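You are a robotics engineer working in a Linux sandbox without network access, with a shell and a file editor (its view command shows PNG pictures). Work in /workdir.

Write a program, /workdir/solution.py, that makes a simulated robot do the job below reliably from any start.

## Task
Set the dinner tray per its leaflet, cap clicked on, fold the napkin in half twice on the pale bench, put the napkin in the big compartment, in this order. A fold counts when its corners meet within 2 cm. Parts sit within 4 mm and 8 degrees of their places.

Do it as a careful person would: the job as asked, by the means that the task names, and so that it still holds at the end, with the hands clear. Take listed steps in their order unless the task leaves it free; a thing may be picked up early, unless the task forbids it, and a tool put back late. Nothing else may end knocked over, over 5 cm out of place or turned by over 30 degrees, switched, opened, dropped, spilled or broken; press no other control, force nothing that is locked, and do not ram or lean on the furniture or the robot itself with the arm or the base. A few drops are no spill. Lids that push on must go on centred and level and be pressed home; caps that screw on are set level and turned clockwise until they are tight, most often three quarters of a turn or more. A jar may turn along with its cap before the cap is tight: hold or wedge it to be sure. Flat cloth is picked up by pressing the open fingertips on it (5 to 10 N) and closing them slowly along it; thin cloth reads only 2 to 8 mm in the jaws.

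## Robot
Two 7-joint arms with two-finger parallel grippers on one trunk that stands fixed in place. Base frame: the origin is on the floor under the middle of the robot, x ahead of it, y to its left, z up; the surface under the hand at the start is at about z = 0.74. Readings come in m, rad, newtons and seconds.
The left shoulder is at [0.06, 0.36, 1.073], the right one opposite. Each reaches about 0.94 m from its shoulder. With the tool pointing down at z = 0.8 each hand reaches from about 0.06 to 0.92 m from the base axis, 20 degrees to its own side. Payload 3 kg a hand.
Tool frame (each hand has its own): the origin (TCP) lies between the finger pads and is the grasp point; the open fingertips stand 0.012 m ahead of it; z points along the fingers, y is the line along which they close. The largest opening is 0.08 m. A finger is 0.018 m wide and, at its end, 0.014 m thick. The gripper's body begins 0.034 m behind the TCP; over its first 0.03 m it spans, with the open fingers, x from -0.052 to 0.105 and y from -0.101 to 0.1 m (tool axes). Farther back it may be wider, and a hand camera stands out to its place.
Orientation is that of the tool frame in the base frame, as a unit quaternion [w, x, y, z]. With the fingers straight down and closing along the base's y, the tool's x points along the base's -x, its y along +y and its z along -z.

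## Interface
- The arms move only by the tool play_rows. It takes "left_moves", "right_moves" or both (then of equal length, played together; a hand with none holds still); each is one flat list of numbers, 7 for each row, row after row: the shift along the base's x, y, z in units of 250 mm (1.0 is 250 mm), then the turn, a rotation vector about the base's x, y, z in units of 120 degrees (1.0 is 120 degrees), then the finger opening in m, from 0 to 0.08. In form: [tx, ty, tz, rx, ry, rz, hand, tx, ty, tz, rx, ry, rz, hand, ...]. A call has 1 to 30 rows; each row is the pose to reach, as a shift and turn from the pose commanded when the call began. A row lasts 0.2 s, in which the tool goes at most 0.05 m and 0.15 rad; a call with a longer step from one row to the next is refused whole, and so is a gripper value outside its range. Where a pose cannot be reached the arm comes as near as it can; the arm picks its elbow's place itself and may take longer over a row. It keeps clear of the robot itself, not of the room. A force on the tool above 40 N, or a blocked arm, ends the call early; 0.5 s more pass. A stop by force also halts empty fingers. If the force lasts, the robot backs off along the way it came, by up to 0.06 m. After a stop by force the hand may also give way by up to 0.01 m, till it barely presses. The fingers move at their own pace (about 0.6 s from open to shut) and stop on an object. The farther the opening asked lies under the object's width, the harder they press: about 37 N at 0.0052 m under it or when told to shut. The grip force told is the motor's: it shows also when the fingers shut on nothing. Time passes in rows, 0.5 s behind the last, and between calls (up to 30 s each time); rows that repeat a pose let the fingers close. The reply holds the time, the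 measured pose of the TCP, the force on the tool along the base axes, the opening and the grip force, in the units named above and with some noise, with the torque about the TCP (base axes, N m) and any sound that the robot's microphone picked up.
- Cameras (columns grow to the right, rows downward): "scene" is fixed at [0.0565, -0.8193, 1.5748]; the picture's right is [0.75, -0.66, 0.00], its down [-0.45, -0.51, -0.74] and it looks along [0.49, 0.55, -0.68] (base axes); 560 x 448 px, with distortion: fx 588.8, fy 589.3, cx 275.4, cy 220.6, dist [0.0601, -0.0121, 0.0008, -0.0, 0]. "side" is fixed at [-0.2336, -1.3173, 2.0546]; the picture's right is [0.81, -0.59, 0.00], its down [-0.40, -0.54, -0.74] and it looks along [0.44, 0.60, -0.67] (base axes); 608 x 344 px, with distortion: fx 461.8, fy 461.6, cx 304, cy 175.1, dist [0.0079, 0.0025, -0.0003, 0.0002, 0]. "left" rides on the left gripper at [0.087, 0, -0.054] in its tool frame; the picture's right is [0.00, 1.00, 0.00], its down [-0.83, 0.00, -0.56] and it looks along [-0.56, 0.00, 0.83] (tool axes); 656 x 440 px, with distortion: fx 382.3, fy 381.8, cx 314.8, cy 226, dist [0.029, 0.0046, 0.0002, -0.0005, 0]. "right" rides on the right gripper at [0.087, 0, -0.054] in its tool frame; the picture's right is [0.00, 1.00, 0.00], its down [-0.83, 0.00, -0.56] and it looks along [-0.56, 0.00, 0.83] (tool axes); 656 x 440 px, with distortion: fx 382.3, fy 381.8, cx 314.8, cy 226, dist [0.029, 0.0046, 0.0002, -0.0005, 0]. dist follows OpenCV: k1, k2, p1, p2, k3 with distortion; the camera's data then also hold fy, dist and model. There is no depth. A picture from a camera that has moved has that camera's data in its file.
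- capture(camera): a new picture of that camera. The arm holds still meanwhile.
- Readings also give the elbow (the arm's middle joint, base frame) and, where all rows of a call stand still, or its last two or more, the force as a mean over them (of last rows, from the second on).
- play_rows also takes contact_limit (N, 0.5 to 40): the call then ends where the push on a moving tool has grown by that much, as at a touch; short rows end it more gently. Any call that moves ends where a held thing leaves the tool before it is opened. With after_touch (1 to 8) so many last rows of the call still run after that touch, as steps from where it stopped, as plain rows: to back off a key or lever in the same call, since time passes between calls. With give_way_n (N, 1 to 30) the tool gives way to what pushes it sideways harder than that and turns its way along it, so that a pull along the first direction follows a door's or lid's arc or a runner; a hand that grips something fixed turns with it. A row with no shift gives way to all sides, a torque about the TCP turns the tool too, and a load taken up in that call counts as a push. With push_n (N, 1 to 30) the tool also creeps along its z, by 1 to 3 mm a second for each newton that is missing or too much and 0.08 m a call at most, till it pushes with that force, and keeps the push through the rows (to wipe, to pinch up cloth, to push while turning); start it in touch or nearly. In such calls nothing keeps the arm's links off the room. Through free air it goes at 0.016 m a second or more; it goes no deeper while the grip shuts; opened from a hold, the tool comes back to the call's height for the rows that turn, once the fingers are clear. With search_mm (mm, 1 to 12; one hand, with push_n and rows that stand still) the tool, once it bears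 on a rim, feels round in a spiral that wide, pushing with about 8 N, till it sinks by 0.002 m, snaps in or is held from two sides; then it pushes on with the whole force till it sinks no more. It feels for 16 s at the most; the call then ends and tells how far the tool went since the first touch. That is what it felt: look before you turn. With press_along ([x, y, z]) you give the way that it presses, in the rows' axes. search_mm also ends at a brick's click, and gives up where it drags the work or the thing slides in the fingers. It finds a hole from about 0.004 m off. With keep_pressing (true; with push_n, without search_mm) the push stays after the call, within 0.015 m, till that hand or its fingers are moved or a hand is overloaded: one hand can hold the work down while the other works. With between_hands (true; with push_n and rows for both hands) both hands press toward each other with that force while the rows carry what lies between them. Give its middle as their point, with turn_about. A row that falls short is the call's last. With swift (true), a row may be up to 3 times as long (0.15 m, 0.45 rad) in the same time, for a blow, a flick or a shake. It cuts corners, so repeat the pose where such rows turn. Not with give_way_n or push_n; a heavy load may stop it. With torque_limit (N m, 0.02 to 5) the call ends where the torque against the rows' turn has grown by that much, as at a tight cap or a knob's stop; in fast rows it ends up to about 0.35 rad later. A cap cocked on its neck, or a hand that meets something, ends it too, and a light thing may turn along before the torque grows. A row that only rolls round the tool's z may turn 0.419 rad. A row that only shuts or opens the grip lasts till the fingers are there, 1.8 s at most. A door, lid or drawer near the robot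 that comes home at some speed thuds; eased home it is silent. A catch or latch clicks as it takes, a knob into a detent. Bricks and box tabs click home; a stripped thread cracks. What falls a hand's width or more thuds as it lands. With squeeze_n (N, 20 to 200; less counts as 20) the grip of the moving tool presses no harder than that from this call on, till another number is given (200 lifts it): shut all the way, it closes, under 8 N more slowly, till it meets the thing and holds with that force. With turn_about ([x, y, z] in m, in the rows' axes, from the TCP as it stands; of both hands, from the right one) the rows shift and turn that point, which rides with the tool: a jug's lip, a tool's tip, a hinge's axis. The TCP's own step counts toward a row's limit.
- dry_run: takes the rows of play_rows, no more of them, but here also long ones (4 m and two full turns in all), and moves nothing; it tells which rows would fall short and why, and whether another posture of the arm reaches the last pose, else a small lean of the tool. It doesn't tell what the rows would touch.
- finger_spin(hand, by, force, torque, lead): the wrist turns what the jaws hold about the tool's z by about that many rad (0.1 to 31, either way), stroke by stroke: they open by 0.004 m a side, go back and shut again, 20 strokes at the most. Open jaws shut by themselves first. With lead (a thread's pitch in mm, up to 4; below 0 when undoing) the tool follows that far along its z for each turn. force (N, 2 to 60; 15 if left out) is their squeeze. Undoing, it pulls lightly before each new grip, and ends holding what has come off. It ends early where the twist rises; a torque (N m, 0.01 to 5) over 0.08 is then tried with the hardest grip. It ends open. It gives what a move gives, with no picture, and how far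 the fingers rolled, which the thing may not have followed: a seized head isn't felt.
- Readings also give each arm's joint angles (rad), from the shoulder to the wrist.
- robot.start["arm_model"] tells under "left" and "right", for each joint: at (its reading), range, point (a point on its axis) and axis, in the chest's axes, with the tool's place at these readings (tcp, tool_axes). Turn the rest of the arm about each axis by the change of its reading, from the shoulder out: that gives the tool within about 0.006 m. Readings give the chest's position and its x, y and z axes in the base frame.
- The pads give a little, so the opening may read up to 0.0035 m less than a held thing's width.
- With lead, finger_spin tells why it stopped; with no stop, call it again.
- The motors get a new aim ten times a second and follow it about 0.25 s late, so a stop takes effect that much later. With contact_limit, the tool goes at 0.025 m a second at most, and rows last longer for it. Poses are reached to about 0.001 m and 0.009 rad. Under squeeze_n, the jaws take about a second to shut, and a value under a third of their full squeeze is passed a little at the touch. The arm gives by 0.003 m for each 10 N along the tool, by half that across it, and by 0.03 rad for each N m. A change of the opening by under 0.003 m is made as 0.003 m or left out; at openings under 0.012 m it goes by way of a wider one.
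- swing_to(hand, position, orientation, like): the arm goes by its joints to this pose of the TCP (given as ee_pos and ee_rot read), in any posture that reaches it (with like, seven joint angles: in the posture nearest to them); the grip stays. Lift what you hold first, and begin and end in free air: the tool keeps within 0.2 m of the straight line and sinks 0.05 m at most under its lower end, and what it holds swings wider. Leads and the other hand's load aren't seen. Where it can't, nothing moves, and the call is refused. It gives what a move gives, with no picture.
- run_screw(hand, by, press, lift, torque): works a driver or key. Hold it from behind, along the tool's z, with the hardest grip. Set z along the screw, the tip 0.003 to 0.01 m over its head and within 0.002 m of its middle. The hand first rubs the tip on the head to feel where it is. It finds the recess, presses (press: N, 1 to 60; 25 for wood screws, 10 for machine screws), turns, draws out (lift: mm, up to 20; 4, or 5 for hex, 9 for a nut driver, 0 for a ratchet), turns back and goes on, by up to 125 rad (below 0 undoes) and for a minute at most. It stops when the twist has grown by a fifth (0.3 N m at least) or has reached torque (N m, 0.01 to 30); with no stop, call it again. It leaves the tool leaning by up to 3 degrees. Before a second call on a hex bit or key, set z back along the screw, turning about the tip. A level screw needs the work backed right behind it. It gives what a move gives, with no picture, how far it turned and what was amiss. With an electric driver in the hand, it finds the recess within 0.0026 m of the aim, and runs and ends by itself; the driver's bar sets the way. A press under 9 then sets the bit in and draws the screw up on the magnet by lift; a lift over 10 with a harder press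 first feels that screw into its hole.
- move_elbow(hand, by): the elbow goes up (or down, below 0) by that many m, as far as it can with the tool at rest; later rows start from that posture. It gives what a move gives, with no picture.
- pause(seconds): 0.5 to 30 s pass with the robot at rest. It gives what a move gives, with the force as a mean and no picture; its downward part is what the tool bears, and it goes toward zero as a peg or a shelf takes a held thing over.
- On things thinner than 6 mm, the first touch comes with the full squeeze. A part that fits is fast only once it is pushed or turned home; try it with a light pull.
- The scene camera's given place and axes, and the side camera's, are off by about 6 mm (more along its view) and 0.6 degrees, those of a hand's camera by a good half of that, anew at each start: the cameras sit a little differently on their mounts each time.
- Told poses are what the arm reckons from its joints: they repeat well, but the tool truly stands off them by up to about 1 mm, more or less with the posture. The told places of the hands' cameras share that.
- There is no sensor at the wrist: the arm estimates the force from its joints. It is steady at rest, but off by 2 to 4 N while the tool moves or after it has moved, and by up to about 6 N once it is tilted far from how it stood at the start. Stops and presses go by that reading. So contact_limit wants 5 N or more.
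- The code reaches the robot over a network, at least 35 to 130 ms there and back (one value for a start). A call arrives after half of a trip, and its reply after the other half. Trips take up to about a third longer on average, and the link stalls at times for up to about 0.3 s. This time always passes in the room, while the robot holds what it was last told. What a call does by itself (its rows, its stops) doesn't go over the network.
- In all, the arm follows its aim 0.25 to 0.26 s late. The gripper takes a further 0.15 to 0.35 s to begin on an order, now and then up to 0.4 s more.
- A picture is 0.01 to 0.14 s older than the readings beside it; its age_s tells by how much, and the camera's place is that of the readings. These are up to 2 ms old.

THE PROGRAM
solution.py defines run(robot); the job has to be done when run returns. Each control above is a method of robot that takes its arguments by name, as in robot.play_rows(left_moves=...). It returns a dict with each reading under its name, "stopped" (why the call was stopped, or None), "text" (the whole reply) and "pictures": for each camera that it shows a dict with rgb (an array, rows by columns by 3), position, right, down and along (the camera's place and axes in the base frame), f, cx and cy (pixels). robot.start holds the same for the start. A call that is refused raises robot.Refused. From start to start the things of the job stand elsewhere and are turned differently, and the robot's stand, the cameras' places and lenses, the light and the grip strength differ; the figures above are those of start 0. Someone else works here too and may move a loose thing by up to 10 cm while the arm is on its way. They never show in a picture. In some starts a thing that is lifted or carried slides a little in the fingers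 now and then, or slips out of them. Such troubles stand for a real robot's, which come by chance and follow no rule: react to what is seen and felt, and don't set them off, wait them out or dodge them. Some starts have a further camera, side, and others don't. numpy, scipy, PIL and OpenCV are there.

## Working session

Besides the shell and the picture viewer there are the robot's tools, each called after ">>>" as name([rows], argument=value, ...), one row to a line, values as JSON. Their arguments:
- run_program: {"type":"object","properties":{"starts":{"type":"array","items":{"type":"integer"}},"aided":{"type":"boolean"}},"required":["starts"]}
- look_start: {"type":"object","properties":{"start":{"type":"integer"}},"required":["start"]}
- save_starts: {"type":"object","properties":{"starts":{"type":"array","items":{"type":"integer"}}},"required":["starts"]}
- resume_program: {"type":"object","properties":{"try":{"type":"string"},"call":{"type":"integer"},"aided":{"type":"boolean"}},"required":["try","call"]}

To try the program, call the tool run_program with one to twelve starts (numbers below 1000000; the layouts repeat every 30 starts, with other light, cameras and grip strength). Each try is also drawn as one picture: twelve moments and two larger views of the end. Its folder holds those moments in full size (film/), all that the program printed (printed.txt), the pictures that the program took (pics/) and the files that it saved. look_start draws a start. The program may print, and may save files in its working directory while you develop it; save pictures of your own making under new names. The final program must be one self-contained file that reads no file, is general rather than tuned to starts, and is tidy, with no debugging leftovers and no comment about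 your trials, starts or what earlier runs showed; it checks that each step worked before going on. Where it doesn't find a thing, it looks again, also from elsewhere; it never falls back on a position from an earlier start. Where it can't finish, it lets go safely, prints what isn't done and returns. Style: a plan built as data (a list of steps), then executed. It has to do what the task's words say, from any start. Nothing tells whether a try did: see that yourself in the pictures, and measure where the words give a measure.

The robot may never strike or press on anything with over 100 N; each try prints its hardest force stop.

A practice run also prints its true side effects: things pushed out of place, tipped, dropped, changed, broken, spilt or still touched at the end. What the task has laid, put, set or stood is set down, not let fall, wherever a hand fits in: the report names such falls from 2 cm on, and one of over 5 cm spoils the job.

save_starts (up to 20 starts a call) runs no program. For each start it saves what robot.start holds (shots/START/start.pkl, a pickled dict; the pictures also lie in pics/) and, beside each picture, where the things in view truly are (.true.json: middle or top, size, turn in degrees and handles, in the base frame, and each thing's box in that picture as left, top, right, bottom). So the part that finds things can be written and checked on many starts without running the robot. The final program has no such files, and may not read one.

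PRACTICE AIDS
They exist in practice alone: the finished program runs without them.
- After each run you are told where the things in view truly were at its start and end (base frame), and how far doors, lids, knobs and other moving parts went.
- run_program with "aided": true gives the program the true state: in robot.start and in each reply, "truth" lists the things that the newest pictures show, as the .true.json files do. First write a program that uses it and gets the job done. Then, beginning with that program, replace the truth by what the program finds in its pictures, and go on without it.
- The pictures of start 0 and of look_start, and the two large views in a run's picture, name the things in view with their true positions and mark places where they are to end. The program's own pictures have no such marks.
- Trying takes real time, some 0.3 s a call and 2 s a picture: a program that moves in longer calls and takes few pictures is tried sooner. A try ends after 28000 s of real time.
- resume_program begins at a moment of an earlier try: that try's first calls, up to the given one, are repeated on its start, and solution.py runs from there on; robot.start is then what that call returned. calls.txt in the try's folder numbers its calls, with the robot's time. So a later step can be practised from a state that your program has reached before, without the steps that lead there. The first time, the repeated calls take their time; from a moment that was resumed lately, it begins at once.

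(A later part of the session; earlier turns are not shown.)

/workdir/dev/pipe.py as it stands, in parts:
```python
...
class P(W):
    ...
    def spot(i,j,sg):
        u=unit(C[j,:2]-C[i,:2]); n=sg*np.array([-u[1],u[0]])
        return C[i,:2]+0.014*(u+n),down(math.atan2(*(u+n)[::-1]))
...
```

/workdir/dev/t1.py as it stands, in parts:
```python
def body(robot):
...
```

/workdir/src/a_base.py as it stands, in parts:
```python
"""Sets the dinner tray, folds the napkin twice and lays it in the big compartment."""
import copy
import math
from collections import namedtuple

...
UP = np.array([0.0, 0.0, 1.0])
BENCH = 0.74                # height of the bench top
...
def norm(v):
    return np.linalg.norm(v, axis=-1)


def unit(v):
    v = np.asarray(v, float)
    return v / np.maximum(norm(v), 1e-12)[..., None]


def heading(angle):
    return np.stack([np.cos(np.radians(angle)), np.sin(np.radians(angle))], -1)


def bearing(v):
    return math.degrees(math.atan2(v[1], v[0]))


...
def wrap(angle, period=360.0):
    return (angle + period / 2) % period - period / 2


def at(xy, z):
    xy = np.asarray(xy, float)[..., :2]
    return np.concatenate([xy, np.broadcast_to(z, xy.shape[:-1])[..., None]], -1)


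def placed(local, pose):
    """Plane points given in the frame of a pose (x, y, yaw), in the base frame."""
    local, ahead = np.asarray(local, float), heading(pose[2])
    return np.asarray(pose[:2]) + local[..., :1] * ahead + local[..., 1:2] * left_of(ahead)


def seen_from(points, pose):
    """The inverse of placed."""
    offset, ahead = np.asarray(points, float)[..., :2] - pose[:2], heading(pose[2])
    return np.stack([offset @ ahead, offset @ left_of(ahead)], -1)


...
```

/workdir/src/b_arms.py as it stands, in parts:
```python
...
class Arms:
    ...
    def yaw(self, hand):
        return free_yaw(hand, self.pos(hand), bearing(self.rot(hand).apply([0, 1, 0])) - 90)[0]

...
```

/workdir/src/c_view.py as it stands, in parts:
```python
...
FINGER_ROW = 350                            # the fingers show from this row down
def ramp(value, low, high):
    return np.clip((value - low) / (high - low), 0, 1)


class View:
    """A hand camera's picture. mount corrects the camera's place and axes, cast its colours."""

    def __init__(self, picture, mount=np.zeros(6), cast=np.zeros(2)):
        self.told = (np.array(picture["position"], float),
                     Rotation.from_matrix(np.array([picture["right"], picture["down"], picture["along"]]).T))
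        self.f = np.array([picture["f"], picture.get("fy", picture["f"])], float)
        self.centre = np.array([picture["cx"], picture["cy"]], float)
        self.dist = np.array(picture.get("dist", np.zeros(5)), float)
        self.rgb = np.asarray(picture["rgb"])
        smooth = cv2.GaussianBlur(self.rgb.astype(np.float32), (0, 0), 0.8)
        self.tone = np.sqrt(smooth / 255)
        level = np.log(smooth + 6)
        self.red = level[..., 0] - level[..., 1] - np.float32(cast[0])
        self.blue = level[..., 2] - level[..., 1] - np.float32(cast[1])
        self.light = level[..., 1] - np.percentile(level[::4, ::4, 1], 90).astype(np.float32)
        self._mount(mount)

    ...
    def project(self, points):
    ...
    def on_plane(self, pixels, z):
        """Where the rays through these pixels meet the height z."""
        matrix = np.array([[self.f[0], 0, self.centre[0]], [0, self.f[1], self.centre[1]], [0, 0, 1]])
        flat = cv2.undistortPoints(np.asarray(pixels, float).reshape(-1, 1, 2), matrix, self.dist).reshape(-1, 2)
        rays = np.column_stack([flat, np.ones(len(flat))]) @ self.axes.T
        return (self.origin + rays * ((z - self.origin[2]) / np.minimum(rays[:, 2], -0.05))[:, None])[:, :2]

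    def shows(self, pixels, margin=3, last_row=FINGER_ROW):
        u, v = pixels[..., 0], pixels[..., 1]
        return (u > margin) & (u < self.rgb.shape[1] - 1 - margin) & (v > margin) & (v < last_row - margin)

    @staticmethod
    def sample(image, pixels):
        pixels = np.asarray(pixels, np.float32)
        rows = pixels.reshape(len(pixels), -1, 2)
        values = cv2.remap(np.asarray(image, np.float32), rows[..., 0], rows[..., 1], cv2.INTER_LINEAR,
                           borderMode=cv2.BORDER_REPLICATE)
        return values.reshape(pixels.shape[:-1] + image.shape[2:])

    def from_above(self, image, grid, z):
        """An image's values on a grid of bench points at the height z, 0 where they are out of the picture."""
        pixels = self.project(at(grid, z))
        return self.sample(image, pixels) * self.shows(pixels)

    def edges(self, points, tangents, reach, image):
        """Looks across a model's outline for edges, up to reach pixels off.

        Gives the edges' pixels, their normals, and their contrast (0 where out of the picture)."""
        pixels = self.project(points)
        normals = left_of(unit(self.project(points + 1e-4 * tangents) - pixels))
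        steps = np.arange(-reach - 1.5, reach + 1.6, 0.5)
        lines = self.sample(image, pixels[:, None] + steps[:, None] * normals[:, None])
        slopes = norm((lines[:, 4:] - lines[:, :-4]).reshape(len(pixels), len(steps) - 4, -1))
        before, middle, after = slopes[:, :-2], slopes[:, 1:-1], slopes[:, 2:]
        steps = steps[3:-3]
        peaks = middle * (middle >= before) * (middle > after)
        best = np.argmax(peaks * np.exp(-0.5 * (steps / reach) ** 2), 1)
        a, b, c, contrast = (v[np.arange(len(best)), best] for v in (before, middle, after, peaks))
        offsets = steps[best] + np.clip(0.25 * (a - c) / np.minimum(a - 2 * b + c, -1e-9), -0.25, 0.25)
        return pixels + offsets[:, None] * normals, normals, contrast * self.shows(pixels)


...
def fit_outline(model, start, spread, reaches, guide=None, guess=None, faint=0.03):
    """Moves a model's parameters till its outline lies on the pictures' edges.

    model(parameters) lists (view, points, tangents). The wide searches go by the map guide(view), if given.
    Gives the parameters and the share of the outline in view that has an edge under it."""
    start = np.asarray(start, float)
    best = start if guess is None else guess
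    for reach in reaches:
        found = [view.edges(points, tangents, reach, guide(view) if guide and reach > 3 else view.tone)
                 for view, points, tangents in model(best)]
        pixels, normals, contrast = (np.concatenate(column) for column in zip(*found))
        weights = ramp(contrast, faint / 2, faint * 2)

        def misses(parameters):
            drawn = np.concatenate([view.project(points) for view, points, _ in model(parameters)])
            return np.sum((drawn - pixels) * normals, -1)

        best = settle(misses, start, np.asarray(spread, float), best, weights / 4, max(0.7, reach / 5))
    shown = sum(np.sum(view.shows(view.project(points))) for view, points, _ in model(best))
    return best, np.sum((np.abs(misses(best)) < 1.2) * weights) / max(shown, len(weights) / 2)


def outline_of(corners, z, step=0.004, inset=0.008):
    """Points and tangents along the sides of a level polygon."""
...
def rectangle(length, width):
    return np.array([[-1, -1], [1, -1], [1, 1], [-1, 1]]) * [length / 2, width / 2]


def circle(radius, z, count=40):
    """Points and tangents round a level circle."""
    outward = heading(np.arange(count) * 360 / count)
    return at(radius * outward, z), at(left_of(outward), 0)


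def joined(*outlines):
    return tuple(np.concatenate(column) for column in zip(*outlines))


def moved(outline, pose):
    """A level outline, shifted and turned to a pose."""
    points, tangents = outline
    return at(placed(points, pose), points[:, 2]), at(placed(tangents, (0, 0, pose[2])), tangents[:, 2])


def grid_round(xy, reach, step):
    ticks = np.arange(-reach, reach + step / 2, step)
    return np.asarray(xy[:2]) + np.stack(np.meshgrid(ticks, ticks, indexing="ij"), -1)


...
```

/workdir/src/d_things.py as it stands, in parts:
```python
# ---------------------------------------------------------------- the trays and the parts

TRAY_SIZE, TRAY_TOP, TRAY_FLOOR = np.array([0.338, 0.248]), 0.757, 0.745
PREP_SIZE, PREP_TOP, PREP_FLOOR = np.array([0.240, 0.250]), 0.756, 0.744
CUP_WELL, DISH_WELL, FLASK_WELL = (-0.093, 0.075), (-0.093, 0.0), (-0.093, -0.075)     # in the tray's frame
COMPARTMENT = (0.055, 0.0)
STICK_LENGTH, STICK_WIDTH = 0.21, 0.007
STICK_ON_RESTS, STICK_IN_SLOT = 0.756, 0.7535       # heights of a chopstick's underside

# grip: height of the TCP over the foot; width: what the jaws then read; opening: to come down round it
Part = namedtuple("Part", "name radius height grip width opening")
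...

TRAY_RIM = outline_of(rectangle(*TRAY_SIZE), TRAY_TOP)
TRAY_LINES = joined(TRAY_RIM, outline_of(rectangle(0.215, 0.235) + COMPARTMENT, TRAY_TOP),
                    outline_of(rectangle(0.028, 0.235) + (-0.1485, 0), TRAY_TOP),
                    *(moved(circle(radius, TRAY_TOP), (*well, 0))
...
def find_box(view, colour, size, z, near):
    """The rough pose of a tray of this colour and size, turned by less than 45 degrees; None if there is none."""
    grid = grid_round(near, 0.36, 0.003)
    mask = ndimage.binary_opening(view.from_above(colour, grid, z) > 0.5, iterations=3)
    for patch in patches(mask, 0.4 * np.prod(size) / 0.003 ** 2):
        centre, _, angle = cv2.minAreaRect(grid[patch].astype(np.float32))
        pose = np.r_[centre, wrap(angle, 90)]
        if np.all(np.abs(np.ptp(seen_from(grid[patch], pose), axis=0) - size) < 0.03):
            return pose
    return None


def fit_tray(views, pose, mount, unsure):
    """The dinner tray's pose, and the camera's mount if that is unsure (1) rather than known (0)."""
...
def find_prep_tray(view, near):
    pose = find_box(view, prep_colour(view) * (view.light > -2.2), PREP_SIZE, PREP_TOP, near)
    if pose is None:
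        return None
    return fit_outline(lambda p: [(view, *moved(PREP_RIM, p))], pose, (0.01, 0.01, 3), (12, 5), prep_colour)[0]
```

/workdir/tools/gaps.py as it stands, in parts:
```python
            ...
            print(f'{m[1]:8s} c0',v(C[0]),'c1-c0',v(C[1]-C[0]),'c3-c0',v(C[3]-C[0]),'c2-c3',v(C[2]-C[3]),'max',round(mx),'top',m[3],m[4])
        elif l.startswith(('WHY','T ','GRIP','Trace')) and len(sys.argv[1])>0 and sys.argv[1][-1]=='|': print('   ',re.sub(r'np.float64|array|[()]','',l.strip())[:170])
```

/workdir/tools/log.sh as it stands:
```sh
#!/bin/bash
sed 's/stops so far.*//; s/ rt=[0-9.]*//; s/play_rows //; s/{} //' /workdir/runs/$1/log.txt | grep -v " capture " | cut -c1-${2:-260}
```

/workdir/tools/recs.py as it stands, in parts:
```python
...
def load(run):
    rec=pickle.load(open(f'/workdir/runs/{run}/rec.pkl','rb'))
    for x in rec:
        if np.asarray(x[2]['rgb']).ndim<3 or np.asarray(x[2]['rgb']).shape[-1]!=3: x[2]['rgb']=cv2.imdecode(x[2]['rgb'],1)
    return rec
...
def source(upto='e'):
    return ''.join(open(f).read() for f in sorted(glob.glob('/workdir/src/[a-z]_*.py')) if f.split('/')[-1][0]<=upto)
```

```bash
cd /workdir; python3 - <<'E'
import re
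s=open('src/c_view.py').read()
s=s.replace('''    def __init__(self, picture, mount=np.zeros(6), cast=np.zeros(2)):
''','''    def __init__(self, picture, mount=np.zeros(6), cast=np.zeros(2), opening=0.0):
        self.finger_gap = 1700 * opening
''')
s=s.replace('''    def shows(self, pixels, margin=3, last_row=FINGER_ROW):
        u, v = pixels[..., 0], pixels[..., 1]
        return (u > margin) & (u < self.rgb.shape[1] - 1 - margin) & (v > margin) & (v < last_row - margin)
''','''    def shows(self, pixels, margin=3):
        u, v = pixels[..., 0], pixels[..., 1]
        last_row = np.where(np.abs(u - self.centre[0]) < self.finger_gap - margin, len(self.rgb) - 1, FINGER_ROW)
        return (u > margin) & (u < self.rgb.shape[1] - 1 - margin) & (v > margin) & (v < last_row - margin)
''')
s=s.replace('''        pixels = np.asarray(pixels, np.float32)
        rows = pixels.reshape(len(pixels), -1, 2)
        values = cv2.remap(np.asarray(image, np.float32), rows[..., 0], rows[..., 1], cv2.INTER_LINEAR,
                           borderMode=cv2.BORDER_REPLICATE)
        return values.reshape(pixels.shape[:-1] + image.shape[2:])
''','''        count = pixels.size // 2
        rows = np.resize(pixels.astype(np.float32), (count // 1000 + 1, 1000, 2))
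        values = cv2.remap(np.asarray(image, np.float32), rows, None, cv2.INTER_LINEAR, borderMode=cv2.BORDER_REPLICATE)
        return values.reshape(rows.size // 2, -1)[:count].reshape(pixels.shape[:-1] + image.shape[2:])
''')
s=s.replace('''    def edges(self, points''','''    @functools.cached_property
    def grain(self):
        """The structure tensor: how strongly the picture changes along u and v."""
        du, dv = (cv2.Sobel(self.tone, cv2.CV_32F, *order) / 8 for order in ((1, 0), (0, 1)))
        tensor = np.dstack([np.sum(a * b, -1) for a, b in ((du, du), (du, dv), (dv, dv))])
        return cv2.GaussianBlur(tensor, (0, 0), 1.1)

    def traced(self, points, tangents):
        """The share of an outline that has edges running along it; the outlines stand in the last but one axis."""
        pixels = self.project(points)
        u, v = np.moveaxis(unit(self.project(points + 1e-4 * tangents) - pixels), -1, 0)
        uu, uv, vv = np.moveaxis(self.sample(self.grain, pixels), -1, 0)
        along = np.abs(uu * u * u + 2 * uv * u * v + vv * v * v)
        clear = ramp(np.sqrt(np.abs(uu + vv - along)) - 1.5 * np.sqrt(along), 0.001, 0.012)
        drawn = u * u + v * v > 0.5
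        shown = drawn & self.shows(pixels)
        return np.sum(clear * shown, -1) / np.maximum(np.sum(shown, -1), 0.75 * np.sum(drawn, -1))

    def edges(self, points''')
s=s.replace('''    shown = sum(np.sum(view.shows(view.project(points))) for view, points, _ in model(best))
    return best, np.sum((np.abs(misses(best)) < 1.2) * weights) / max(shown, len(weights) / 2)
''','''    drawn = norm(normals) > 0.5
    shown = np.concatenate([view.shows(view.project(points)) for view, points, _ in model(best)]) & drawn
    return best, np.sum((np.abs(misses(best)) < 1.2) * weights) / max(np.sum(shown), np.sum(drawn) / 2)
''')
open('src/c_view.py','w').write(s)
s=open('src/a_base.py').read()
s=s.replace('import copy\n','import copy\nimport functools\n')
open('src/a_base.py','w').write(s)
s=open('src/d_things.py').read()
a=s.index('# grip: height'); b=s.index('TRAY_RIM =')
s=s[:a].rstrip()+'\n\n'+s[b:]
s=s.replace('the trays and the parts','the trays')
s=s.replace('''STICK_LENGTH, STICK_WIDTH = 0.21, 0.007
STICK_ON_RESTS, STICK_IN_SLOT = 0.756, 0.7535       # heights of a chopstick's underside
''','')
open('src/d_things.py','w').write(s)
E
cat > src/e_parts.py <<'E'
# ---------------------------------------------------------------- the round parts and the chopsticks

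def green(view):
    return ramp(-view.red, -0.03, 0.08) * ramp(-view.blue, 0.03, 0.12)


def blue(view):
    return ramp(view.blue, -0.06, 0.04)


def scarlet(view):
    return ramp(view.red, 0.55, 1.05)


def cream(view):
    return ramp(-view.blue, 0.05, 0.10) * ramp(view.red, -0.03, 0.02) * ramp(-view.red, -0.4, -0.25) \
        * ramp(view.light, -1.2, -0.8)


# Rings are (radius, height over the foot). body: the two that span the outline; marks: those that show from
# above; paint: one that has the part's colour. grip: height of the TCP over the foot; width: what the jaws
# then read; opening: to come down round it.
Part = namedtuple("Part", "name colour body marks paint radius height grip width opening")
CUP = Part("tea cup", green, ((0.0245, 0.002), (0.028, 0.072)), ((0.026, 0.072),), (0.027, 0.071),
           0.028, 0.072, 0.055, 0.0546, 0.080)
DISH = Part("dipping dish", blue, ((0.0235, 0.001), (0.029, 0.027)), ((0.0265, 0.027),), (0.0278, 0.027),
            0.029, 0.027, 0.0265, 0.0557, 0.078)
LID = Part("tea cup lid", green, ((0.029, 0.008), (0.029, 0.010)), ((0.007, 0.029),), (0.019, 0.012),
           0.029, 0.029, 0.030, 0.0147, 0.040)
FLASK = Part("vinegar flask", cream, ((0.019, 0.001), (0.019, 0.050)), ((0.011, 0.070), (0.0075, 0.070)),
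             (0.013, 0.030), 0.019, 0.070, 0.043, 0.0378, 0.062)
CAP = Part("flask cap", scarlet, ((0.0145, 0.0), (0.0145, 0.0175)), (), (0.009, 0.010),
           0.015, 0.020, 0.015, 0.0288, 0.052)
PARTS = (CUP, DISH, LID, FLASK, CAP)


def tipped(tilt, yaw):
    """Turns a part so that its top leans by tilt toward the bearing yaw."""
    return Rotation.from_euler("yz", [tilt, yaw], degrees=True).as_matrix()


def part_outline(part, middles, turn, eye):
    """Points and tangents of a part's outline for each of these middles; hidden points get no tangent."""
    centre = part.height / 2 * UP
    eyes = (eye - middles) @ turn + centre
    (low_radius, low), (high_radius, high) = part.body
    girth = low_radius + (high_radius - low_radius) * (eyes[:, 2:] - low) / (high - low)
    ring, round_it = circle(1.0, 0.0, 32)
    side = eyes @ ring.T > girth
    showing = [side | (eyes[:, 2:] < low), side | (eyes[:, 2:] > high)]
    showing += [np.broadcast_to(eyes[:, 2:] > height, side.shape) for _, height in part.marks]
    points = [np.broadcast_to(radius * ring + height * UP, (len(eyes), 32, 3)) for radius, height in part.body + part.marks]
    tangents = [round_it * shows[..., None] for shows in showing]
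    slant = girth / np.maximum(norm(eyes[:, :2]), 1e-6)[:, None]
    share = np.linspace(0.1, 0.9, round((high - low) / 0.005))[:, None]
    for sign in (-1, 1):
        angle = np.arctan2(eyes[:, 1:2], eyes[:, :1]) + sign * np.arccos(np.clip(slant, -1, 1))
        first, last = (at(radius * heading(np.degrees(angle)), height) for radius, height in part.body)
        points.append(first + share * (last - first))
        tangents.append(unit(last - first) * (np.abs(slant[..., None]) < 0.9) * np.ones_like(share))
    return (np.concatenate(points, 1) - centre) @ turn.T + middles[:, None], np.concatenate(tangents, 1) @ turn.T


def likeness(view, part, colour, middles, turn):
    """How well the picture shows the part at each of these middles, from 0 to 1."""
    ring = (circle(*part.paint, 12)[0] - part.height / 2 * UP) @ turn.T
    pixels = view.project(middles[:, None] + ring)
    shown = view.shows(pixels)
    score = np.sum(view.sample(colour, pixels) * shown, 1) / np.maximum(np.sum(shown, 1), 9)
    likely = score > max(0.25, 0.5 * score.max())
    if likely.any():
        score[likely] = np.sqrt(score[likely]) * view.traced(*part_outline(part, middles[likely], turn, view.origin))
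    return score * likely


def fit_part(view, part, pose, spread, reaches=(4, 2, 2)):
    """Refines a part's pose: its middle, tilt and yaw."""
    def model(p):
        lean = Rotation.from_rotvec([p[3], p[4], 0], degrees=True).as_matrix()
        return [(view, *(column[0] for column in part_outline(part, p[None, :3], turn @ lean, view.origin)))]

    turn = tipped(*pose[3:])
    best, _ = fit_outline(model, np.r_[pose[:3], 0, 0], spread, reaches)
    axis = turn @ Rotation.from_rotvec([best[3], best[4], 0], degrees=True).apply(UP)
    return np.r_[best[:3], math.degrees(math.acos(np.clip(axis[2], -1, 1))), bearing(axis)]


E
cat > /tmp/fitp.py <<'E'
import sys,pickle,time; sys.path.insert(0,'/workdir/tools'); import recs
exec(recs.source())
M=pickle.load(open('/workdir/dev/mounts.pkl','rb'))
np.set_printoptions(precision=2,suppress=True,linewidth=200)
D={p:[] for p in PARTS}
for run in M:
    r=recs.load(run)
    for x in r:
        if not x[0].startswith(('hover','parts','survey_parts')): continue
        v=View(x[2],M[run],x[4]['cast'],x[4]['right_opening'])
        for p in PARTS:
            ts=[t for t in x[3] if t['name']==p.name and t['tilt']<1 and t['centre'][1]>-0.2 and abs(t['foot_top_z'][0]-.744)<.001]
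            if not ts or (x[0].startswith('hover') and p.name not in x[0]): continue
            if x[0]=='parts' and len(D[p])%3: continue
            D[p].append((v,at(ts[0]['centre'],.744+p.height/2),x[0],run))
for p in PARTS:
    # shared ring parameters, truth position + fitted xy offsets
    q=p
    for it in range(2):
        mids=[fit_part(v,q,np.r_[m,0,0],(.004,.004,1e-5,.01,.01))[:3] for v,m,_,_ in D[p]]
        rings=np.array(q.body+q.marks).ravel()
        def mk(z):
            z=[tuple(a) for a in z.reshape(-1,2)]; return p._replace(body=tuple(z[:2]),marks=tuple(z[2:]))
        n0=round((rings[3]-rings[1])/0.005)
        def model(z):
            out=[]
            for (v,_,_,_),m in zip(D[p],mids):
                a,b=part_outline(mk(z),m[None],np.eye(3),v.origin); k=32*len(z)//2
                out.append((v,a[0,:k],b[0,:k]))
            return out
        z,sup=fit_outline(model,rings,[.001]*len(rings),(3,2)); q=mk(z)
    print(p.name,len(D[p]),z*1000,round(sup,2))
    for kind in ('hover','survey'):
        e=np.array([m-d[1] for m,d in zip(mids,D[p]) if d[2].startswith(kind)])[:,:2]*1000
        print('   ',kind,e.mean(0),e.std(0),np.abs(e).max(0))
E
time python3 /tmp/fitp.py
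```

```text
tea cup 22 [24.95  2.09 27.95 72.31 25.92 71.93] 0.6
    hover [-0.07 -0.1 ] [0.65 1.01] [1.2  1.76]
    survey [1.   1.45] [1.13 0.68] [3.72 2.55]
dipping dish 32 [24.22  1.43 28.96 27.03 26.41 26.95] 0.77
    hover [-0.11 -0.32] [0.57 0.88] [1.16 1.54]
    survey [ 0.28 -0.08] [1.06 1.12] [2.84 2.08]
tea cup lid 35 [28.81 10.01 28.86 10.13  6.9  29.  ] 0.78
    hover [ 0.44 -0.16] [0.49 1.01] [1.33 1.88]
    survey [ 0.98 -0.17] [1.07 1.09] [3.2  1.72]
vinegar flask 32 [19.09  1.33 18.99 49.68 11.12 70.29  7.76 70.26] 0.72
    hover [-0.05 -0.14] [0.86 1.17] [1.44 1.99]
    survey [ 0.36 -0.53] [0.78 1.16] [1.51 2.21]
flask cap 33 [14.52  0.99 14.38 16.95] 0.86
    hover [ 0.14 -0.49] [0.92 1.03] [1.82 2.15]
    survey [ 0.61 -0.55] [1.01 1.18] [2.86 2.28]
real	0m37.256s
user	0m35.373s
sys	0m2.077s
```

```bash
cd /workdir; cat > /tmp/top.py <<'E'
import sys,pickle,time; sys.path.insert(0,'/workdir/tools'); import recs
exec(recs.source())
M=pickle.load(open('/workdir/dev/mounts.pkl','rb'))
ims=[]
def top(run,i,pose,z,half=(0.13,0.135),st=0.0005):
    r=recs.load(run); x=r[i] if isinstance(i,int) else [x for x in r if x[0]==i][-1]
    v=View(x[2],M[run],x[4]['cast'],.08)
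    if pose=='prep': pose=find_prep_tray(v,(0.47,0.1))
    if pose=='tray': pose=fit_tray([v],np.r_[.521,-.525,0],M[run],0)[0]; pose=np.r_[placed((-0.1,0),pose),pose[2]]
    g=np.stack(np.meshgrid(np.arange(half[0],-half[0],-st),np.arange(half[1],-half[1],-st),indexing='ij'),-1)
    im=v.sample(v.rgb,v.project(at(placed(g,pose),z))); im=np.clip(im*235/np.percentile(v.rgb,99),0,255).astype(np.uint8)[...,::-1].copy()
    for k in range(-12,13,2):
        cv2.line(im,(0,int((half[0]-k/100)/st)),(8 if k%10 else 25,int((half[0]-k/100)/st)),(255,0,0),1); cv2.line(im,(int((half[1]-k/100)/st),0),(int((half[1]-k/100)/st),8 if k%10 else 25),(255,0,0),1)
    ims.append(im)
top('071_start9','sticks','prep',0.757); top('071_start9','end','tray',0.757)
cv2.imwrite('/workdir/view/out.png',np.hstack(ims))
E
python3 /tmp/top.py; python3 - <<'E'
import sys; sys.path.insert(0,'/workdir/tools'); import recs
for run in ('071_start23',):
    r=recs.load(run)
    print([(i,x[0],[t['top'][:2] for t in x[3] if t['name']=='big compartment']) for i,x in enumerate(r) if x[0].startswith(('pre','placed','end','lost'))])
E
```

```text
[(12, 'preplace tea cup', [[0.576, -0.525]]), (13, 'placed tea cup', [[0.576, -0.525]]), (18, 'preplace dipping dish', [[0.576, -0.525]]), (19, 'placed dipping dish', [[0.576, -0.525]]), (24, 'preplace tea cup lid', [[0.576, -0.525]]), (25, 'placed tea cup lid', [[0.576, -0.525]]), (30, 'preplace vinegar flask', [[0.576, -0.525]]), (31, 'placed vinegar flask', [[0.576, -0.525]]), (36, 'preplace flask cap', [[0.576, -0.525]]), (37, 'placed flask cap', [[0.576, -0.525]]), (42, 'preplace stick', [[0.576, -0.525]]), (43, 'placed stick', [[0.581, -0.525]]), (48, 'preplace stick', [[0.581, -0.525]]), (49, 'placed stick', [[0.581, -0.525]]), (50, 'end', [[0.581, -0.525]])]Traceback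 (most recent call last):
  File "/tmp/top.py", line 15, in <module>
    top('071_start9','sticks','prep',0.757); top('071_start9','end','tray',0.757)
    ~~~^^^^^^^^^^^^^^^^^^^^^^^^^^^^^^^^^^^^
  File "/tmp/top.py", line 9, in top
    if pose=='tray': pose=fit_tray([v],np.r_[.521,-.525,0],M[run],0)[0]; pose=np.r_[placed((-0.1,0),pose),pose[2]]
       ^^^^^^^^^^^^
ValueError: The truth value of an array with more than one element is ambiguous. Use a.any() or a.all()
```

View /workdir/view/out.png

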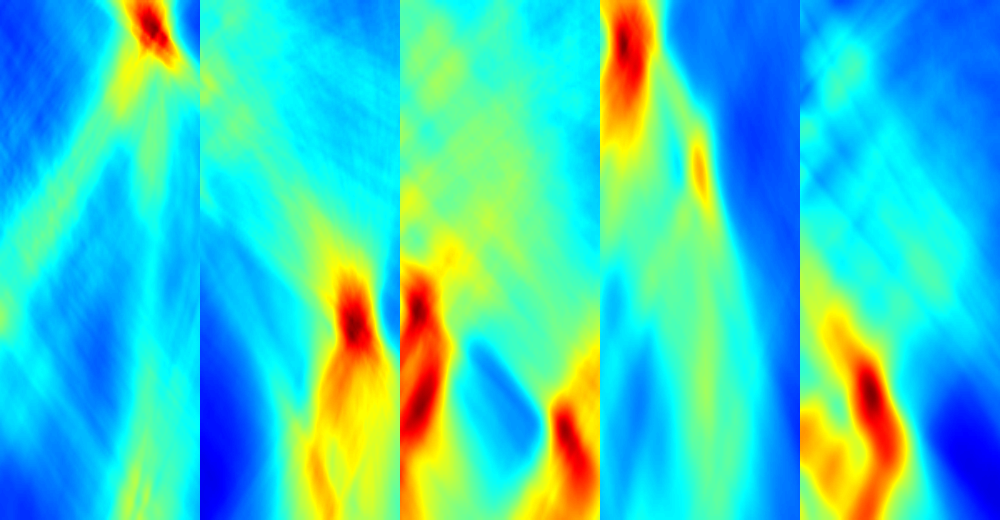

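```bash
cd /workdir; sed -i "s/    if pose=='tray'/    elif pose=='tray'/" /tmp/top.py; python3 /tmp/top.py; tools/log.sh 071_start23 200 | grep -A12 "preplace stick" | head -14;  tools/log.sh 071_start9 200 | grep -A8 "preplace stick" | head -9
```

```text
LOOK 42 preplace stick right
T preplace walnut chopstick [-0.  0. 11.] tilt 0 yaw -90.0 [0.378, -0.524, 0.78] 0.0058
  #128 {'contact_limit': 6} t=193.6 | r[5] [0.3793, -0.5251, 0.7698] F[1.6, 1.2, 2.0] o=0.0058 g=26.9
T touch None [ 0.3 -0.1 -0.2]
  #129 t=194.7 | r[1] [0.3794, -0.5252, 0.7694] F[1.5, 1.1, 1.5] o=0.0128 g=0.0
  #130 t=196.1 | r[4] [0.3791, -0.5251, 0.8594] F[1.2, 0.0, -1.3] o=0.0128 g=0.1
LOOK 43 placed stick right
T placed walnut chopstick [ -1.  -2. 102.] tilt 0 yaw -90.0 [0.381, -0.525, 0.757] 0.0128
  #132 t=199.9 | r[16] [0.3799, 0.1, 0.9539] F[-0.1, -0.1, 1.4] o=0.0797 g=0.0
LOOK 44 sticks right
  #134 t=200.7 | r[1] [0.3803, 0.0998, 0.9539] F[0.0, -0.4, 1.8] o=0.0797 g=0.0
  #135 swing_to {'hand': 'right', 'position': [0.3803, 0.0998, 0.9539], 'orientation': [-0.217, -0.001, 0.976, -0.001], 'like': [0.9631408424263078, 0.492, 0.0, 1.923, 0.0, 1.168, 0.9607540426056355]}
  #136 t=206.4 | r[16] [0.3516, 0.0995, 0.8401] F[0.4, 0.7, 0.5] o=0.0221 g=0.1
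--
LOOK 44 preplace stick right
T preplace walnut chopstick [-1. -0. 10.] tilt 0 yaw -90.0 [0.379, -0.524, 0.78] 0.0057
  #128 {'contact_limit': 6} t=197.0 | r[4] [0.3788, -0.5259, 0.7699] F[-0.2, 1.0, -0.2] o=0.0057 g=25.2
T touch None [-0.2 -0.9 -0.1]
  #129 t=198.2 | r[1] [0.3788, -0.5254, 0.77] F[-0.4, -0.4, -0.7] o=0.0126 g=0.1
  #130 t=199.6 | r[4] [0.3791, -0.5253, 0.8601] F[0.4, 0.0, -0.7] o=0.0126 g=0.1
LOOK 45 placed stick right
T placed walnut chopstick [  0.  -0. 103.] tilt 0 yaw -90.0 [0.379, -0.525, 0.757] 0.0126
  #132 t=203.4 | r[16] [0.3695, 0.1052, 0.9541] F[-0.3, -0.5, 0.3] o=0.08 g=0.0
```

View /workdir/view/out.png

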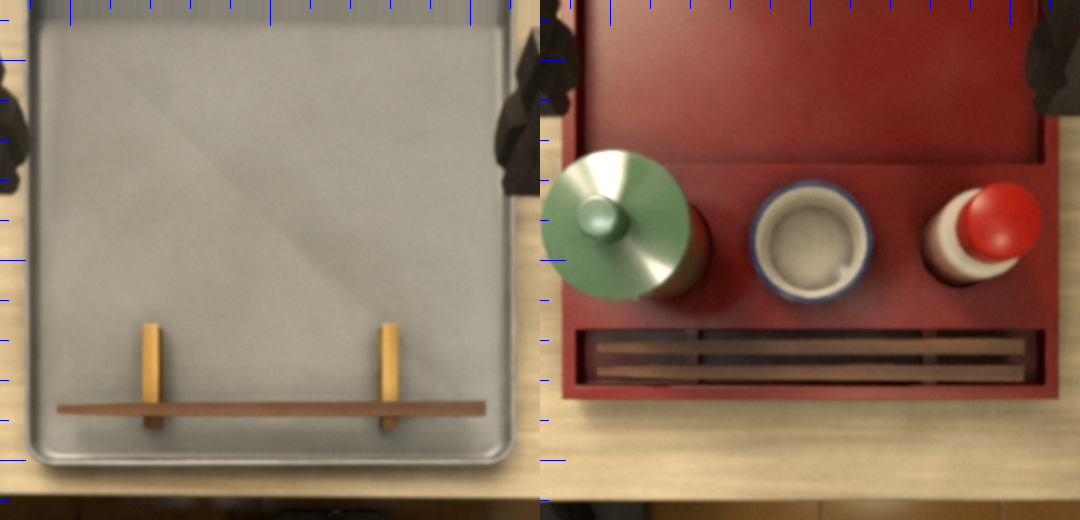

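```bash
cd /workdir; python3 - <<'E'
s=open('src/d_things.py').read()
s=s.replace('''COMPARTMENT = (0.055, 0.0)
''','''COMPARTMENT, COMPARTMENT_SIZE = (0.055, 0.0), (0.215, 0.235)
SLOT, SLOT_SIZE, SLOT_RIBS = (-0.1485, 0.0), (0.028, 0.235), 0.7535

# Each tray's relief as middle, size, height, and whether it is raised (1) or sunk (-1).
TRAY_RELIEF = (((0, 0), TRAY_SIZE, TRAY_TOP, 1), (COMPARTMENT, COMPARTMENT_SIZE, TRAY_FLOOR, -1),
               (SLOT, SLOT_SIZE, SLOT_RIBS, -1))
PREP_RELIEF = (((0, 0), PREP_SIZE, PREP_TOP, 1), ((0, 0), PREP_SIZE - 0.012, PREP_FLOOR, -1),
               ((-0.077, 0.06), (0.054, 0.008), PREP_TOP, 1), ((-0.077, -0.06), (0.054, 0.008), PREP_TOP, 1))
''')
s=s.replace('rectangle(0.215, 0.235) + COMPARTMENT','rectangle(*COMPARTMENT_SIZE) + COMPARTMENT').replace('rectangle(0.028, 0.235) + (-0.1485, 0)','rectangle(*SLOT_SIZE) + SLOT')
s=s.replace('< 0.03):','< 0.018):')
open('src/d_things.py','w').write(s)
s=open('src/e_parts.py').read()
s=s.replace('((0.0245, 0.002), (0.028, 0.072))','((0.025, 0.002), (0.028, 0.072))').replace('((0.0235, 0.001), (0.029, 0.027))','((0.024, 0.001), (0.029, 0.027))')
s=s.replace('((0.029, 0.008), (0.029, 0.010))','((0.0288, 0.009), (0.0288, 0.0105))').replace('((0.0145, 0.0), (0.0145, 0.0175))','((0.0145, 0.001), (0.0144, 0.017))')
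s+='''def find_part(view, part, middles, tilt):
    """The best fitting pose of a part, and its likeness, out of these middles, upright or tilted any way."""
    colour, rough = part.colour(view), []
    for yaw in range(0, 360, 15) if tilt else (0,):
        score = likeness(view, part, colour, middles, tipped(tilt, yaw))
        rough += [(score[k], np.r_[middles[k], tilt, yaw]) for k in np.argsort(-score)[:20]]
    rough.sort(key=lambda entry: -entry[0])
    fits = [(rough[0][1], 0.0)]
    for score, pose in rough:
        if score > max(0.15, 0.6 * rough[0][0]) and len(fits) < 5 \\
                and all(norm(pose[:3] - other[:3]) > 0.006 for other, _ in fits[1:]):
            pose = fit_part(view, part, pose, (0.003, 0.003, 0.002, 8, 8) if tilt else (0.003, 0.003, 0.0004, 1, 1))
            fits.append((pose, likeness(view, part, colour, pose[None, :3], tipped(*pose[3:]))[0]))
    return max(fits, key=lambda fit: fit[1])


'''
open('src/e_parts.py','w').write(s)
E
cat > /tmp/findp.py <<'E'
import sys,pickle,time; sys.path.insert(0,'/workdir/tools'); import recs
exec(recs.source())
M=pickle.load(open('/workdir/dev/mounts.pkl','rb'))
np.set_printoptions(precision=1,suppress=True,linewidth=200)
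def floor(xy,margin,prep,tray):
    z=np.full(xy.shape[:-1],BENCH)
    for pose,relief in ((prep,PREP_RELIEF),(tray,TRAY_RELIEF)):
        local=seen_from(xy,pose)
        for middle,size,height,sign in relief:
            z[np.all(np.abs(local-middle)<np.divide(size,2)+sign*margin,-1)]=height
    return z
res=[]
for run in sys.argv[2:]:
    r=recs.load(run); t=[t for t in r[8][3] if t['name']=='grey prep tray'] or [t for t in r[8][3] if t['name']=='dipping dish']
    prep=np.r_[t[0]['centre'][:2],t[0]['yaw']+90]; tray=np.r_[np.array([t for t in r[0][3] if t['name']=='big compartment'][0]['top'][:2])-(.055,0),0]
    last={}
    for i,x in enumerate(r):
        for t in x[3]: last[t['name']]=t
        if not x[0].startswith(('hover','parts','survey_parts','placed','lost','end')): continue
        v=View(x[2],M[run],x[4]['cast'],x[4]['right_opening'])
        g=grid_round(v.on_plane([[315,220]],.75)[0],0.2,0.0025).reshape(-1,2)
        for p in PARTS:
            t0=time.time()
            mids=at(g,floor(g,p.body[0][0]-0.006,prep,tray)+p.height/2)
            well,seat={CUP:(CUP_WELL,.745),DISH:(DISH_WELL,.745),LID:(CUP_WELL,.811),FLASK:(FLASK_WELL,.745),CAP:(FLASK_WELL,.806)}[p]
            mids=np.r_[mids,at(grid_round(placed(well,tray),.004,.002).reshape(-1,2),seat+p.height/2)]
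            mids=mids[v.shows(v.project(mids))]
            pose,sc=find_part(v,p,mids,0); t0=time.time()-t0
            t=last[p.name]; c=np.array(t['centre']); px=v.project(c); vis=bool(v.shows(px,25)) and t in x[3] and t['tilt']<5
            res.append((run,i,x[0],p.name,vis,norm(pose[:3]-c)*1000,sc,t0,t['centre'][1]<-.3))
pickle.dump(res,open(sys.argv[1],'wb'))
E
cat > /tmp/rep.py <<'E'
import pickle,numpy as np
res=sum((pickle.load(open(f'/tmp/r{k}.pkl','rb')) for k in (1,2)),[])
np.set_printoptions(precision=2,suppress=True,linewidth=200)
for n in dict.fromkeys(r[3] for r in res):
    R=[r for r in res if r[3]==n]
    for on in (0,1):
        a=[r for r in R if r[4] and r[5]<5 and r[8]==on]
        if a: print(n,'tray' if on else 'prep','hit',len(a),np.percentile([r[6] for r in a],[0,5,25,50,95]),'err',np.percentile([r[5] for r in a],[50,95]))
    print('   missed',[(r[0][9:],r[1],r[2][:12],round(r[6],2)) for r in R if r[4] and r[5]>=5][:8])
    print('   false',[(r[0][9:],r[1],r[2][:12],round(r[6],2)) for r in sorted(R,key=lambda r:-r[6]) if r[5]>=5][:6],'t',round(np.mean([r[7] for r in R]),2))
E
export OMP_NUM_THREADS=1 OPENBLAS_NUM_THREADS=1; time (python3 /tmp/findp.py /tmp/r1.pkl 071_start{6,20,63} & python3 /tmp/findp.py /tmp/r2.pkl 071_start{9,12,47}; wait); python3 /tmp/rep.py | sed 's/np.float64//g'
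```

```text
tea cup prep hit 11 [0.55 0.58 0.64 0.7  0.8 ] err [2.05 4.21]
tea cup tray hit 13 [0.32 0.39 0.47 0.55 0.86] err [1.38 3.39]
   missed [('6', 25, 'placed dippi', 0.0), ('6', 62, 'end', (0.68)), ('20', 19, 'placed dippi', 0.0), ('20', 34, 'parts', (0.91)), ('20', 35, 'hover vinega', 0.0), ('20', 40, 'parts', (0.89)), ('20', 70, 'end', (0.72)), ('63', 56, 'end', (0.7))]
   false [('20', 34, 'parts', (0.91)), ('20', 40, 'parts', (0.89)), ('12', 50, 'end', (0.78)), ('47', 50, 'end', (0.78)), ('20', 70, 'end', (0.72)), ('63', 56, 'end', (0.7))] t 0.11
dipping dish prep hit 21 [0.64 0.88 0.93 0.95 1.  ] err [1.8  3.46]
dipping dish tray hit 42 [0.48 0.51 0.74 0.94 1.  ] err [2.05 2.74]
   missed [('20', 70, 'end', (0.7))]
   false [('20', 70, 'end', (0.7)), ('20', 34, 'parts', (0.36)), ('20', 35, 'hover vinega', (0.33)), ('63', 20, 'parts', (0.24)), ('63', 26, 'parts', (0.22)), ('6', 26, 'parts', (0.19))] t 0.1
tea cup lid prep hit 40 [0.62 0.67 0.8  0.87 0.96] err [2.38 3.33]
tea cup lid tray hit 13 [0.78 0.8  0.84 0.88 0.97] err [2.16 2.84]
   missed [('20', 21, 'hover tea cu', (0.82)), ('20', 70, 'end', (0.49)), ('9', 21, 'hover tea cu', (0.87))]
   false [('9', 21, 'hover tea cu', (0.87)), ('20', 21, 'hover tea cu', (0.82)), ('20', 70, 'end', (0.49)), ('9', 13, 'placed tea c', (0.16)), ('9', 51, 'placed stick', (0.14)), ('6', 13, 'placed tea c', (0.14))] t 0.09
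vinegar flask prep hit 41 [0.37 0.54 0.67 0.73 0.84] err [1.95 3.51]
vinegar flask tray hit 7 [0.38 0.39 0.42 0.81 0.87] err [1.25 3.15]
   missed [('6', 62, 'end', (0.62)), ('9', 52, 'end', (0.61)), ('12', 50, 'end', (0.62)), ('47', 37, 'placed flask', (0.38)), ('47', 50, 'end', (0.58))]
   false [('6', 62, 'end', (0.62)), ('20', 70, 'end', (0.62)), ('12', 50, 'end', (0.62)), ('9', 52, 'end', (0.61)), ('63', 56, 'end', (0.6)), ('47', 50, 'end', (0.58))] t 1.28
flask cap prep hit 65 [0.42 0.77 0.83 0.9  0.97] err [2.08 3.14]
flask cap tray hit 11 [0.56 0.58 0.75 0.83 0.91] err [1.83 2.36]
   missed []
   false [('63', 56, 'end', (0.91)), ('20', 70, 'end', (0.91)), ('63', 43, 'placed flask', (0.69)), ('63', 49, 'placed stick', (0.62)), ('63', 55, 'placed stick', (0.55)), ('9', 51, 'placed stick', (0.5))] t 0.21
real	2m27.347s
user	2m39.553s
sys	1m32.011s
```

```bash
cd /workdir; cat >> src/e_parts.py <<'E'
STICK_LENGTH, STICK_WIDTH = 0.21, 0.007
STICK_OUTLINE = joined(
    outline_of(np.array([[-105, -3.5], [55, -3.5], [105, -2], [105, 2], [55, 3.5], [-105, 3.5]]) / 1000, 0.0055, inset=0.002),
    *[(np.array([[end, 0.0, 0.0055]] * 6), np.array([[0.0, 1.0, 0.0]] * 6)) for end in (-0.105, 0.105)])


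def walnut(view):
    return ramp(view.red, 0.12, 0.2) * ramp(-view.red, -0.55, -0.42) * ramp(-view.light, 0.3, 0.55)


def stick_line(pose, count=43):
    return placed(np.linspace([-STICK_LENGTH / 2, 0], [STICK_LENGTH / 2, 0], count), pose)


def resting(heights):
    """The height of its middle and its slope where a straight stick lies on this row of heights."""
    along = np.linspace(-STICK_LENGTH / 2, STICK_LENGTH / 2, len(heights))
    slopes = np.linspace(-0.15, 0.15, 31)
    middles = np.max(heights - slopes[:, None] * along, 1)
    best = np.argmin(middles + 1e-3 * np.abs(slopes))
    return middles[best], slopes[best]


def fit_stick(view, pose, floor, reaches=(6, 3, 2), lengthwise=0.008):
    """A chopstick's pose (x, y, yaw toward its tip, underside) on the relief floor, and the share of it traced."""
    def model(p):
        points, tangents = moved(STICK_OUTLINE, (*placed(p[:2], pose), pose[2] + p[2]))
        return [(view, points + np.outer(underside + slope * STICK_OUTLINE[0][:, 0], UP), tangents)]

    underside, slope = resting(floor(stick_line(pose), 0.002))
    pose = np.r_[view.on_plane(view.project(at(pose, pose[3] + 0.005)), underside + 0.005)[0], pose[2]]
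    best, traced = fit_outline(model, np.zeros(3), (lengthwise, 0.003, 1.5), reaches)
    return np.r_[placed(best[:2], pose), pose[2] + best[2], underside], traced


def find_sticks(view, near, floor):
    """The poses of the chopsticks that lie in view within a hand's length of a spot."""
    step, level = 0.0015, 0.752
    grid = grid_round(near, 0.27, step)
    seen = view.from_above(walnut(view), grid, level + 0.005).astype(np.float32)
    offsets, yaws, scores = grid_round((0, 0), 0.117, step), np.arange(0, 180, 1.5), []
    for yaw in yaws:
        along, across = np.abs(np.moveaxis(seen_from(offsets, (0, 0, yaw)), -1, 0))
        bar = (along < 0.105) * (across < 0.003)
        flanks = (along < 0.105) * (np.abs(across - 0.006) < 0.0015)
        beyond = (np.abs(along - 0.112) < 0.005) * (across < 0.003)
        kernel = (bar - beyond) / bar.sum() - flanks / flanks.sum()
        scores.append(cv2.filter2D(seen, -1, kernel.astype(np.float32), borderType=cv2.BORDER_CONSTANT))
    score, turn = np.max(scores, 0), yaws[np.argmax(scores, 0)]
    sticks = []
    for _ in range(5):
        cell = np.unravel_index(np.argmax(score), score.shape)
        if score[cell] < 0.25:
            break
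        rough = np.r_[grid[cell], turn[cell], level]
        pose, traced = fit_stick(view, rough, floor)
        pose, traced = fit_stick(view, pose, floor, (3, 2))
        print('   cand',rough.round(3),round(score[cell],2),round(traced,2)) #DEBUG
        score[np.all(np.abs(seen_from(grid, rough)) < (0.16, 0.006), -1)] = 0
        if traced > 0.55 and view.shows(view.project(at(stick_line(pose, 2), pose[3]))).all():
            sticks.append(pose)
    return sticks


E
cat > /tmp/finds.py <<'E'
import sys,pickle,time; sys.path.insert(0,'/workdir/tools'); import recs
exec(recs.source())
M=pickle.load(open('/workdir/dev/mounts.pkl','rb'))
np.set_printoptions(precision=3,suppress=True,linewidth=200)
def floor0(xy,margin,prep,tray):
    z=np.full(xy.shape[:-1],BENCH)
    for pose,relief in ((prep,PREP_RELIEF),(tray,TRAY_RELIEF)):
        local=seen_from(xy,pose)
        for middle,size,height,sign in relief:
            z[np.all(np.abs(local-middle)<np.divide(size,2)+sign*margin,-1)]=height
    return z
for run in sys.argv[1:]:
    r=recs.load(run); t=[t for t in r[8][3] if t['name']=='grey prep tray'] or [t for t in r[8][3] if t['name']=='dipping dish']
    prep=np.r_[t[0]['centre'][:2],t[0]['yaw']+90]; tray=np.r_[np.array([t for t in r[0][3] if t['name']=='big compartment'][0]['top'][:2])-(.055,0),0]
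    floor=lambda xy,m: floor0(xy,m,prep,tray)
    for i,x in enumerate(r):
        if not x[0].startswith(('sticks','survey_parts','lost','end')): continue
        v=View(x[2],M[run],x[4]['cast'],x[4]['right_opening']); near=v.on_plane([[315,220]],.75)[0]
        t0=time.time(); S=find_sticks(v,near,floor); t0=time.time()-t0
        T=[t for t in x[3] if 'walnut' in t['name']]
        out=[]
        for s in S:
            t=min(T,key=lambda t:norm(s[:2]-t['centre'][:2])) if T else None
            out.append('FALSE' if t is None else (np.r_[seen_from(s,(*t['centre'][:2],t['yaw']+180))*1000,wrap(s[2]-t['yaw']-180),(s[3]+.0035-t['centre'][2])*1000]).round(1).tolist())
        print(run[4:],i,x[0],len(T),out,round(t0,1))
        if x[0]=='lost':
          for t in x[3]:
            for p in PARTS:
              if t['name']==p.name and t['tilt']>45:
                t0=time.time(); g=grid_round(near,0.15,0.003).reshape(-1,2); mids=at(g,floor(g,.008)+p.radius); mids=mids[v.shows(v.project(mids))]
                print('LYING',t,find_part(v,p,mids,90),time.time()-t0)
E
export OMP_NUM_THREADS=1 OPENBLAS_NUM_THREADS=1; python3 /tmp/finds.py 071_start{6,63}
```

```text
Traceback (most recent call last):
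  File "/tmp/finds.py", line 19, in <module>
    t0=time.time(); S=find_sticks(v,near,floor); t0=time.time()-t0
                      ~~~~~~~~~~~^^^^^^^^^^^^^^
  File "<string>", line 621, in find_sticks
TypeError: numpy boolean subtract, the `-` operator, is not supported, use the bitwise_xor, the `^` operator, or the logical_xor function instead.
```

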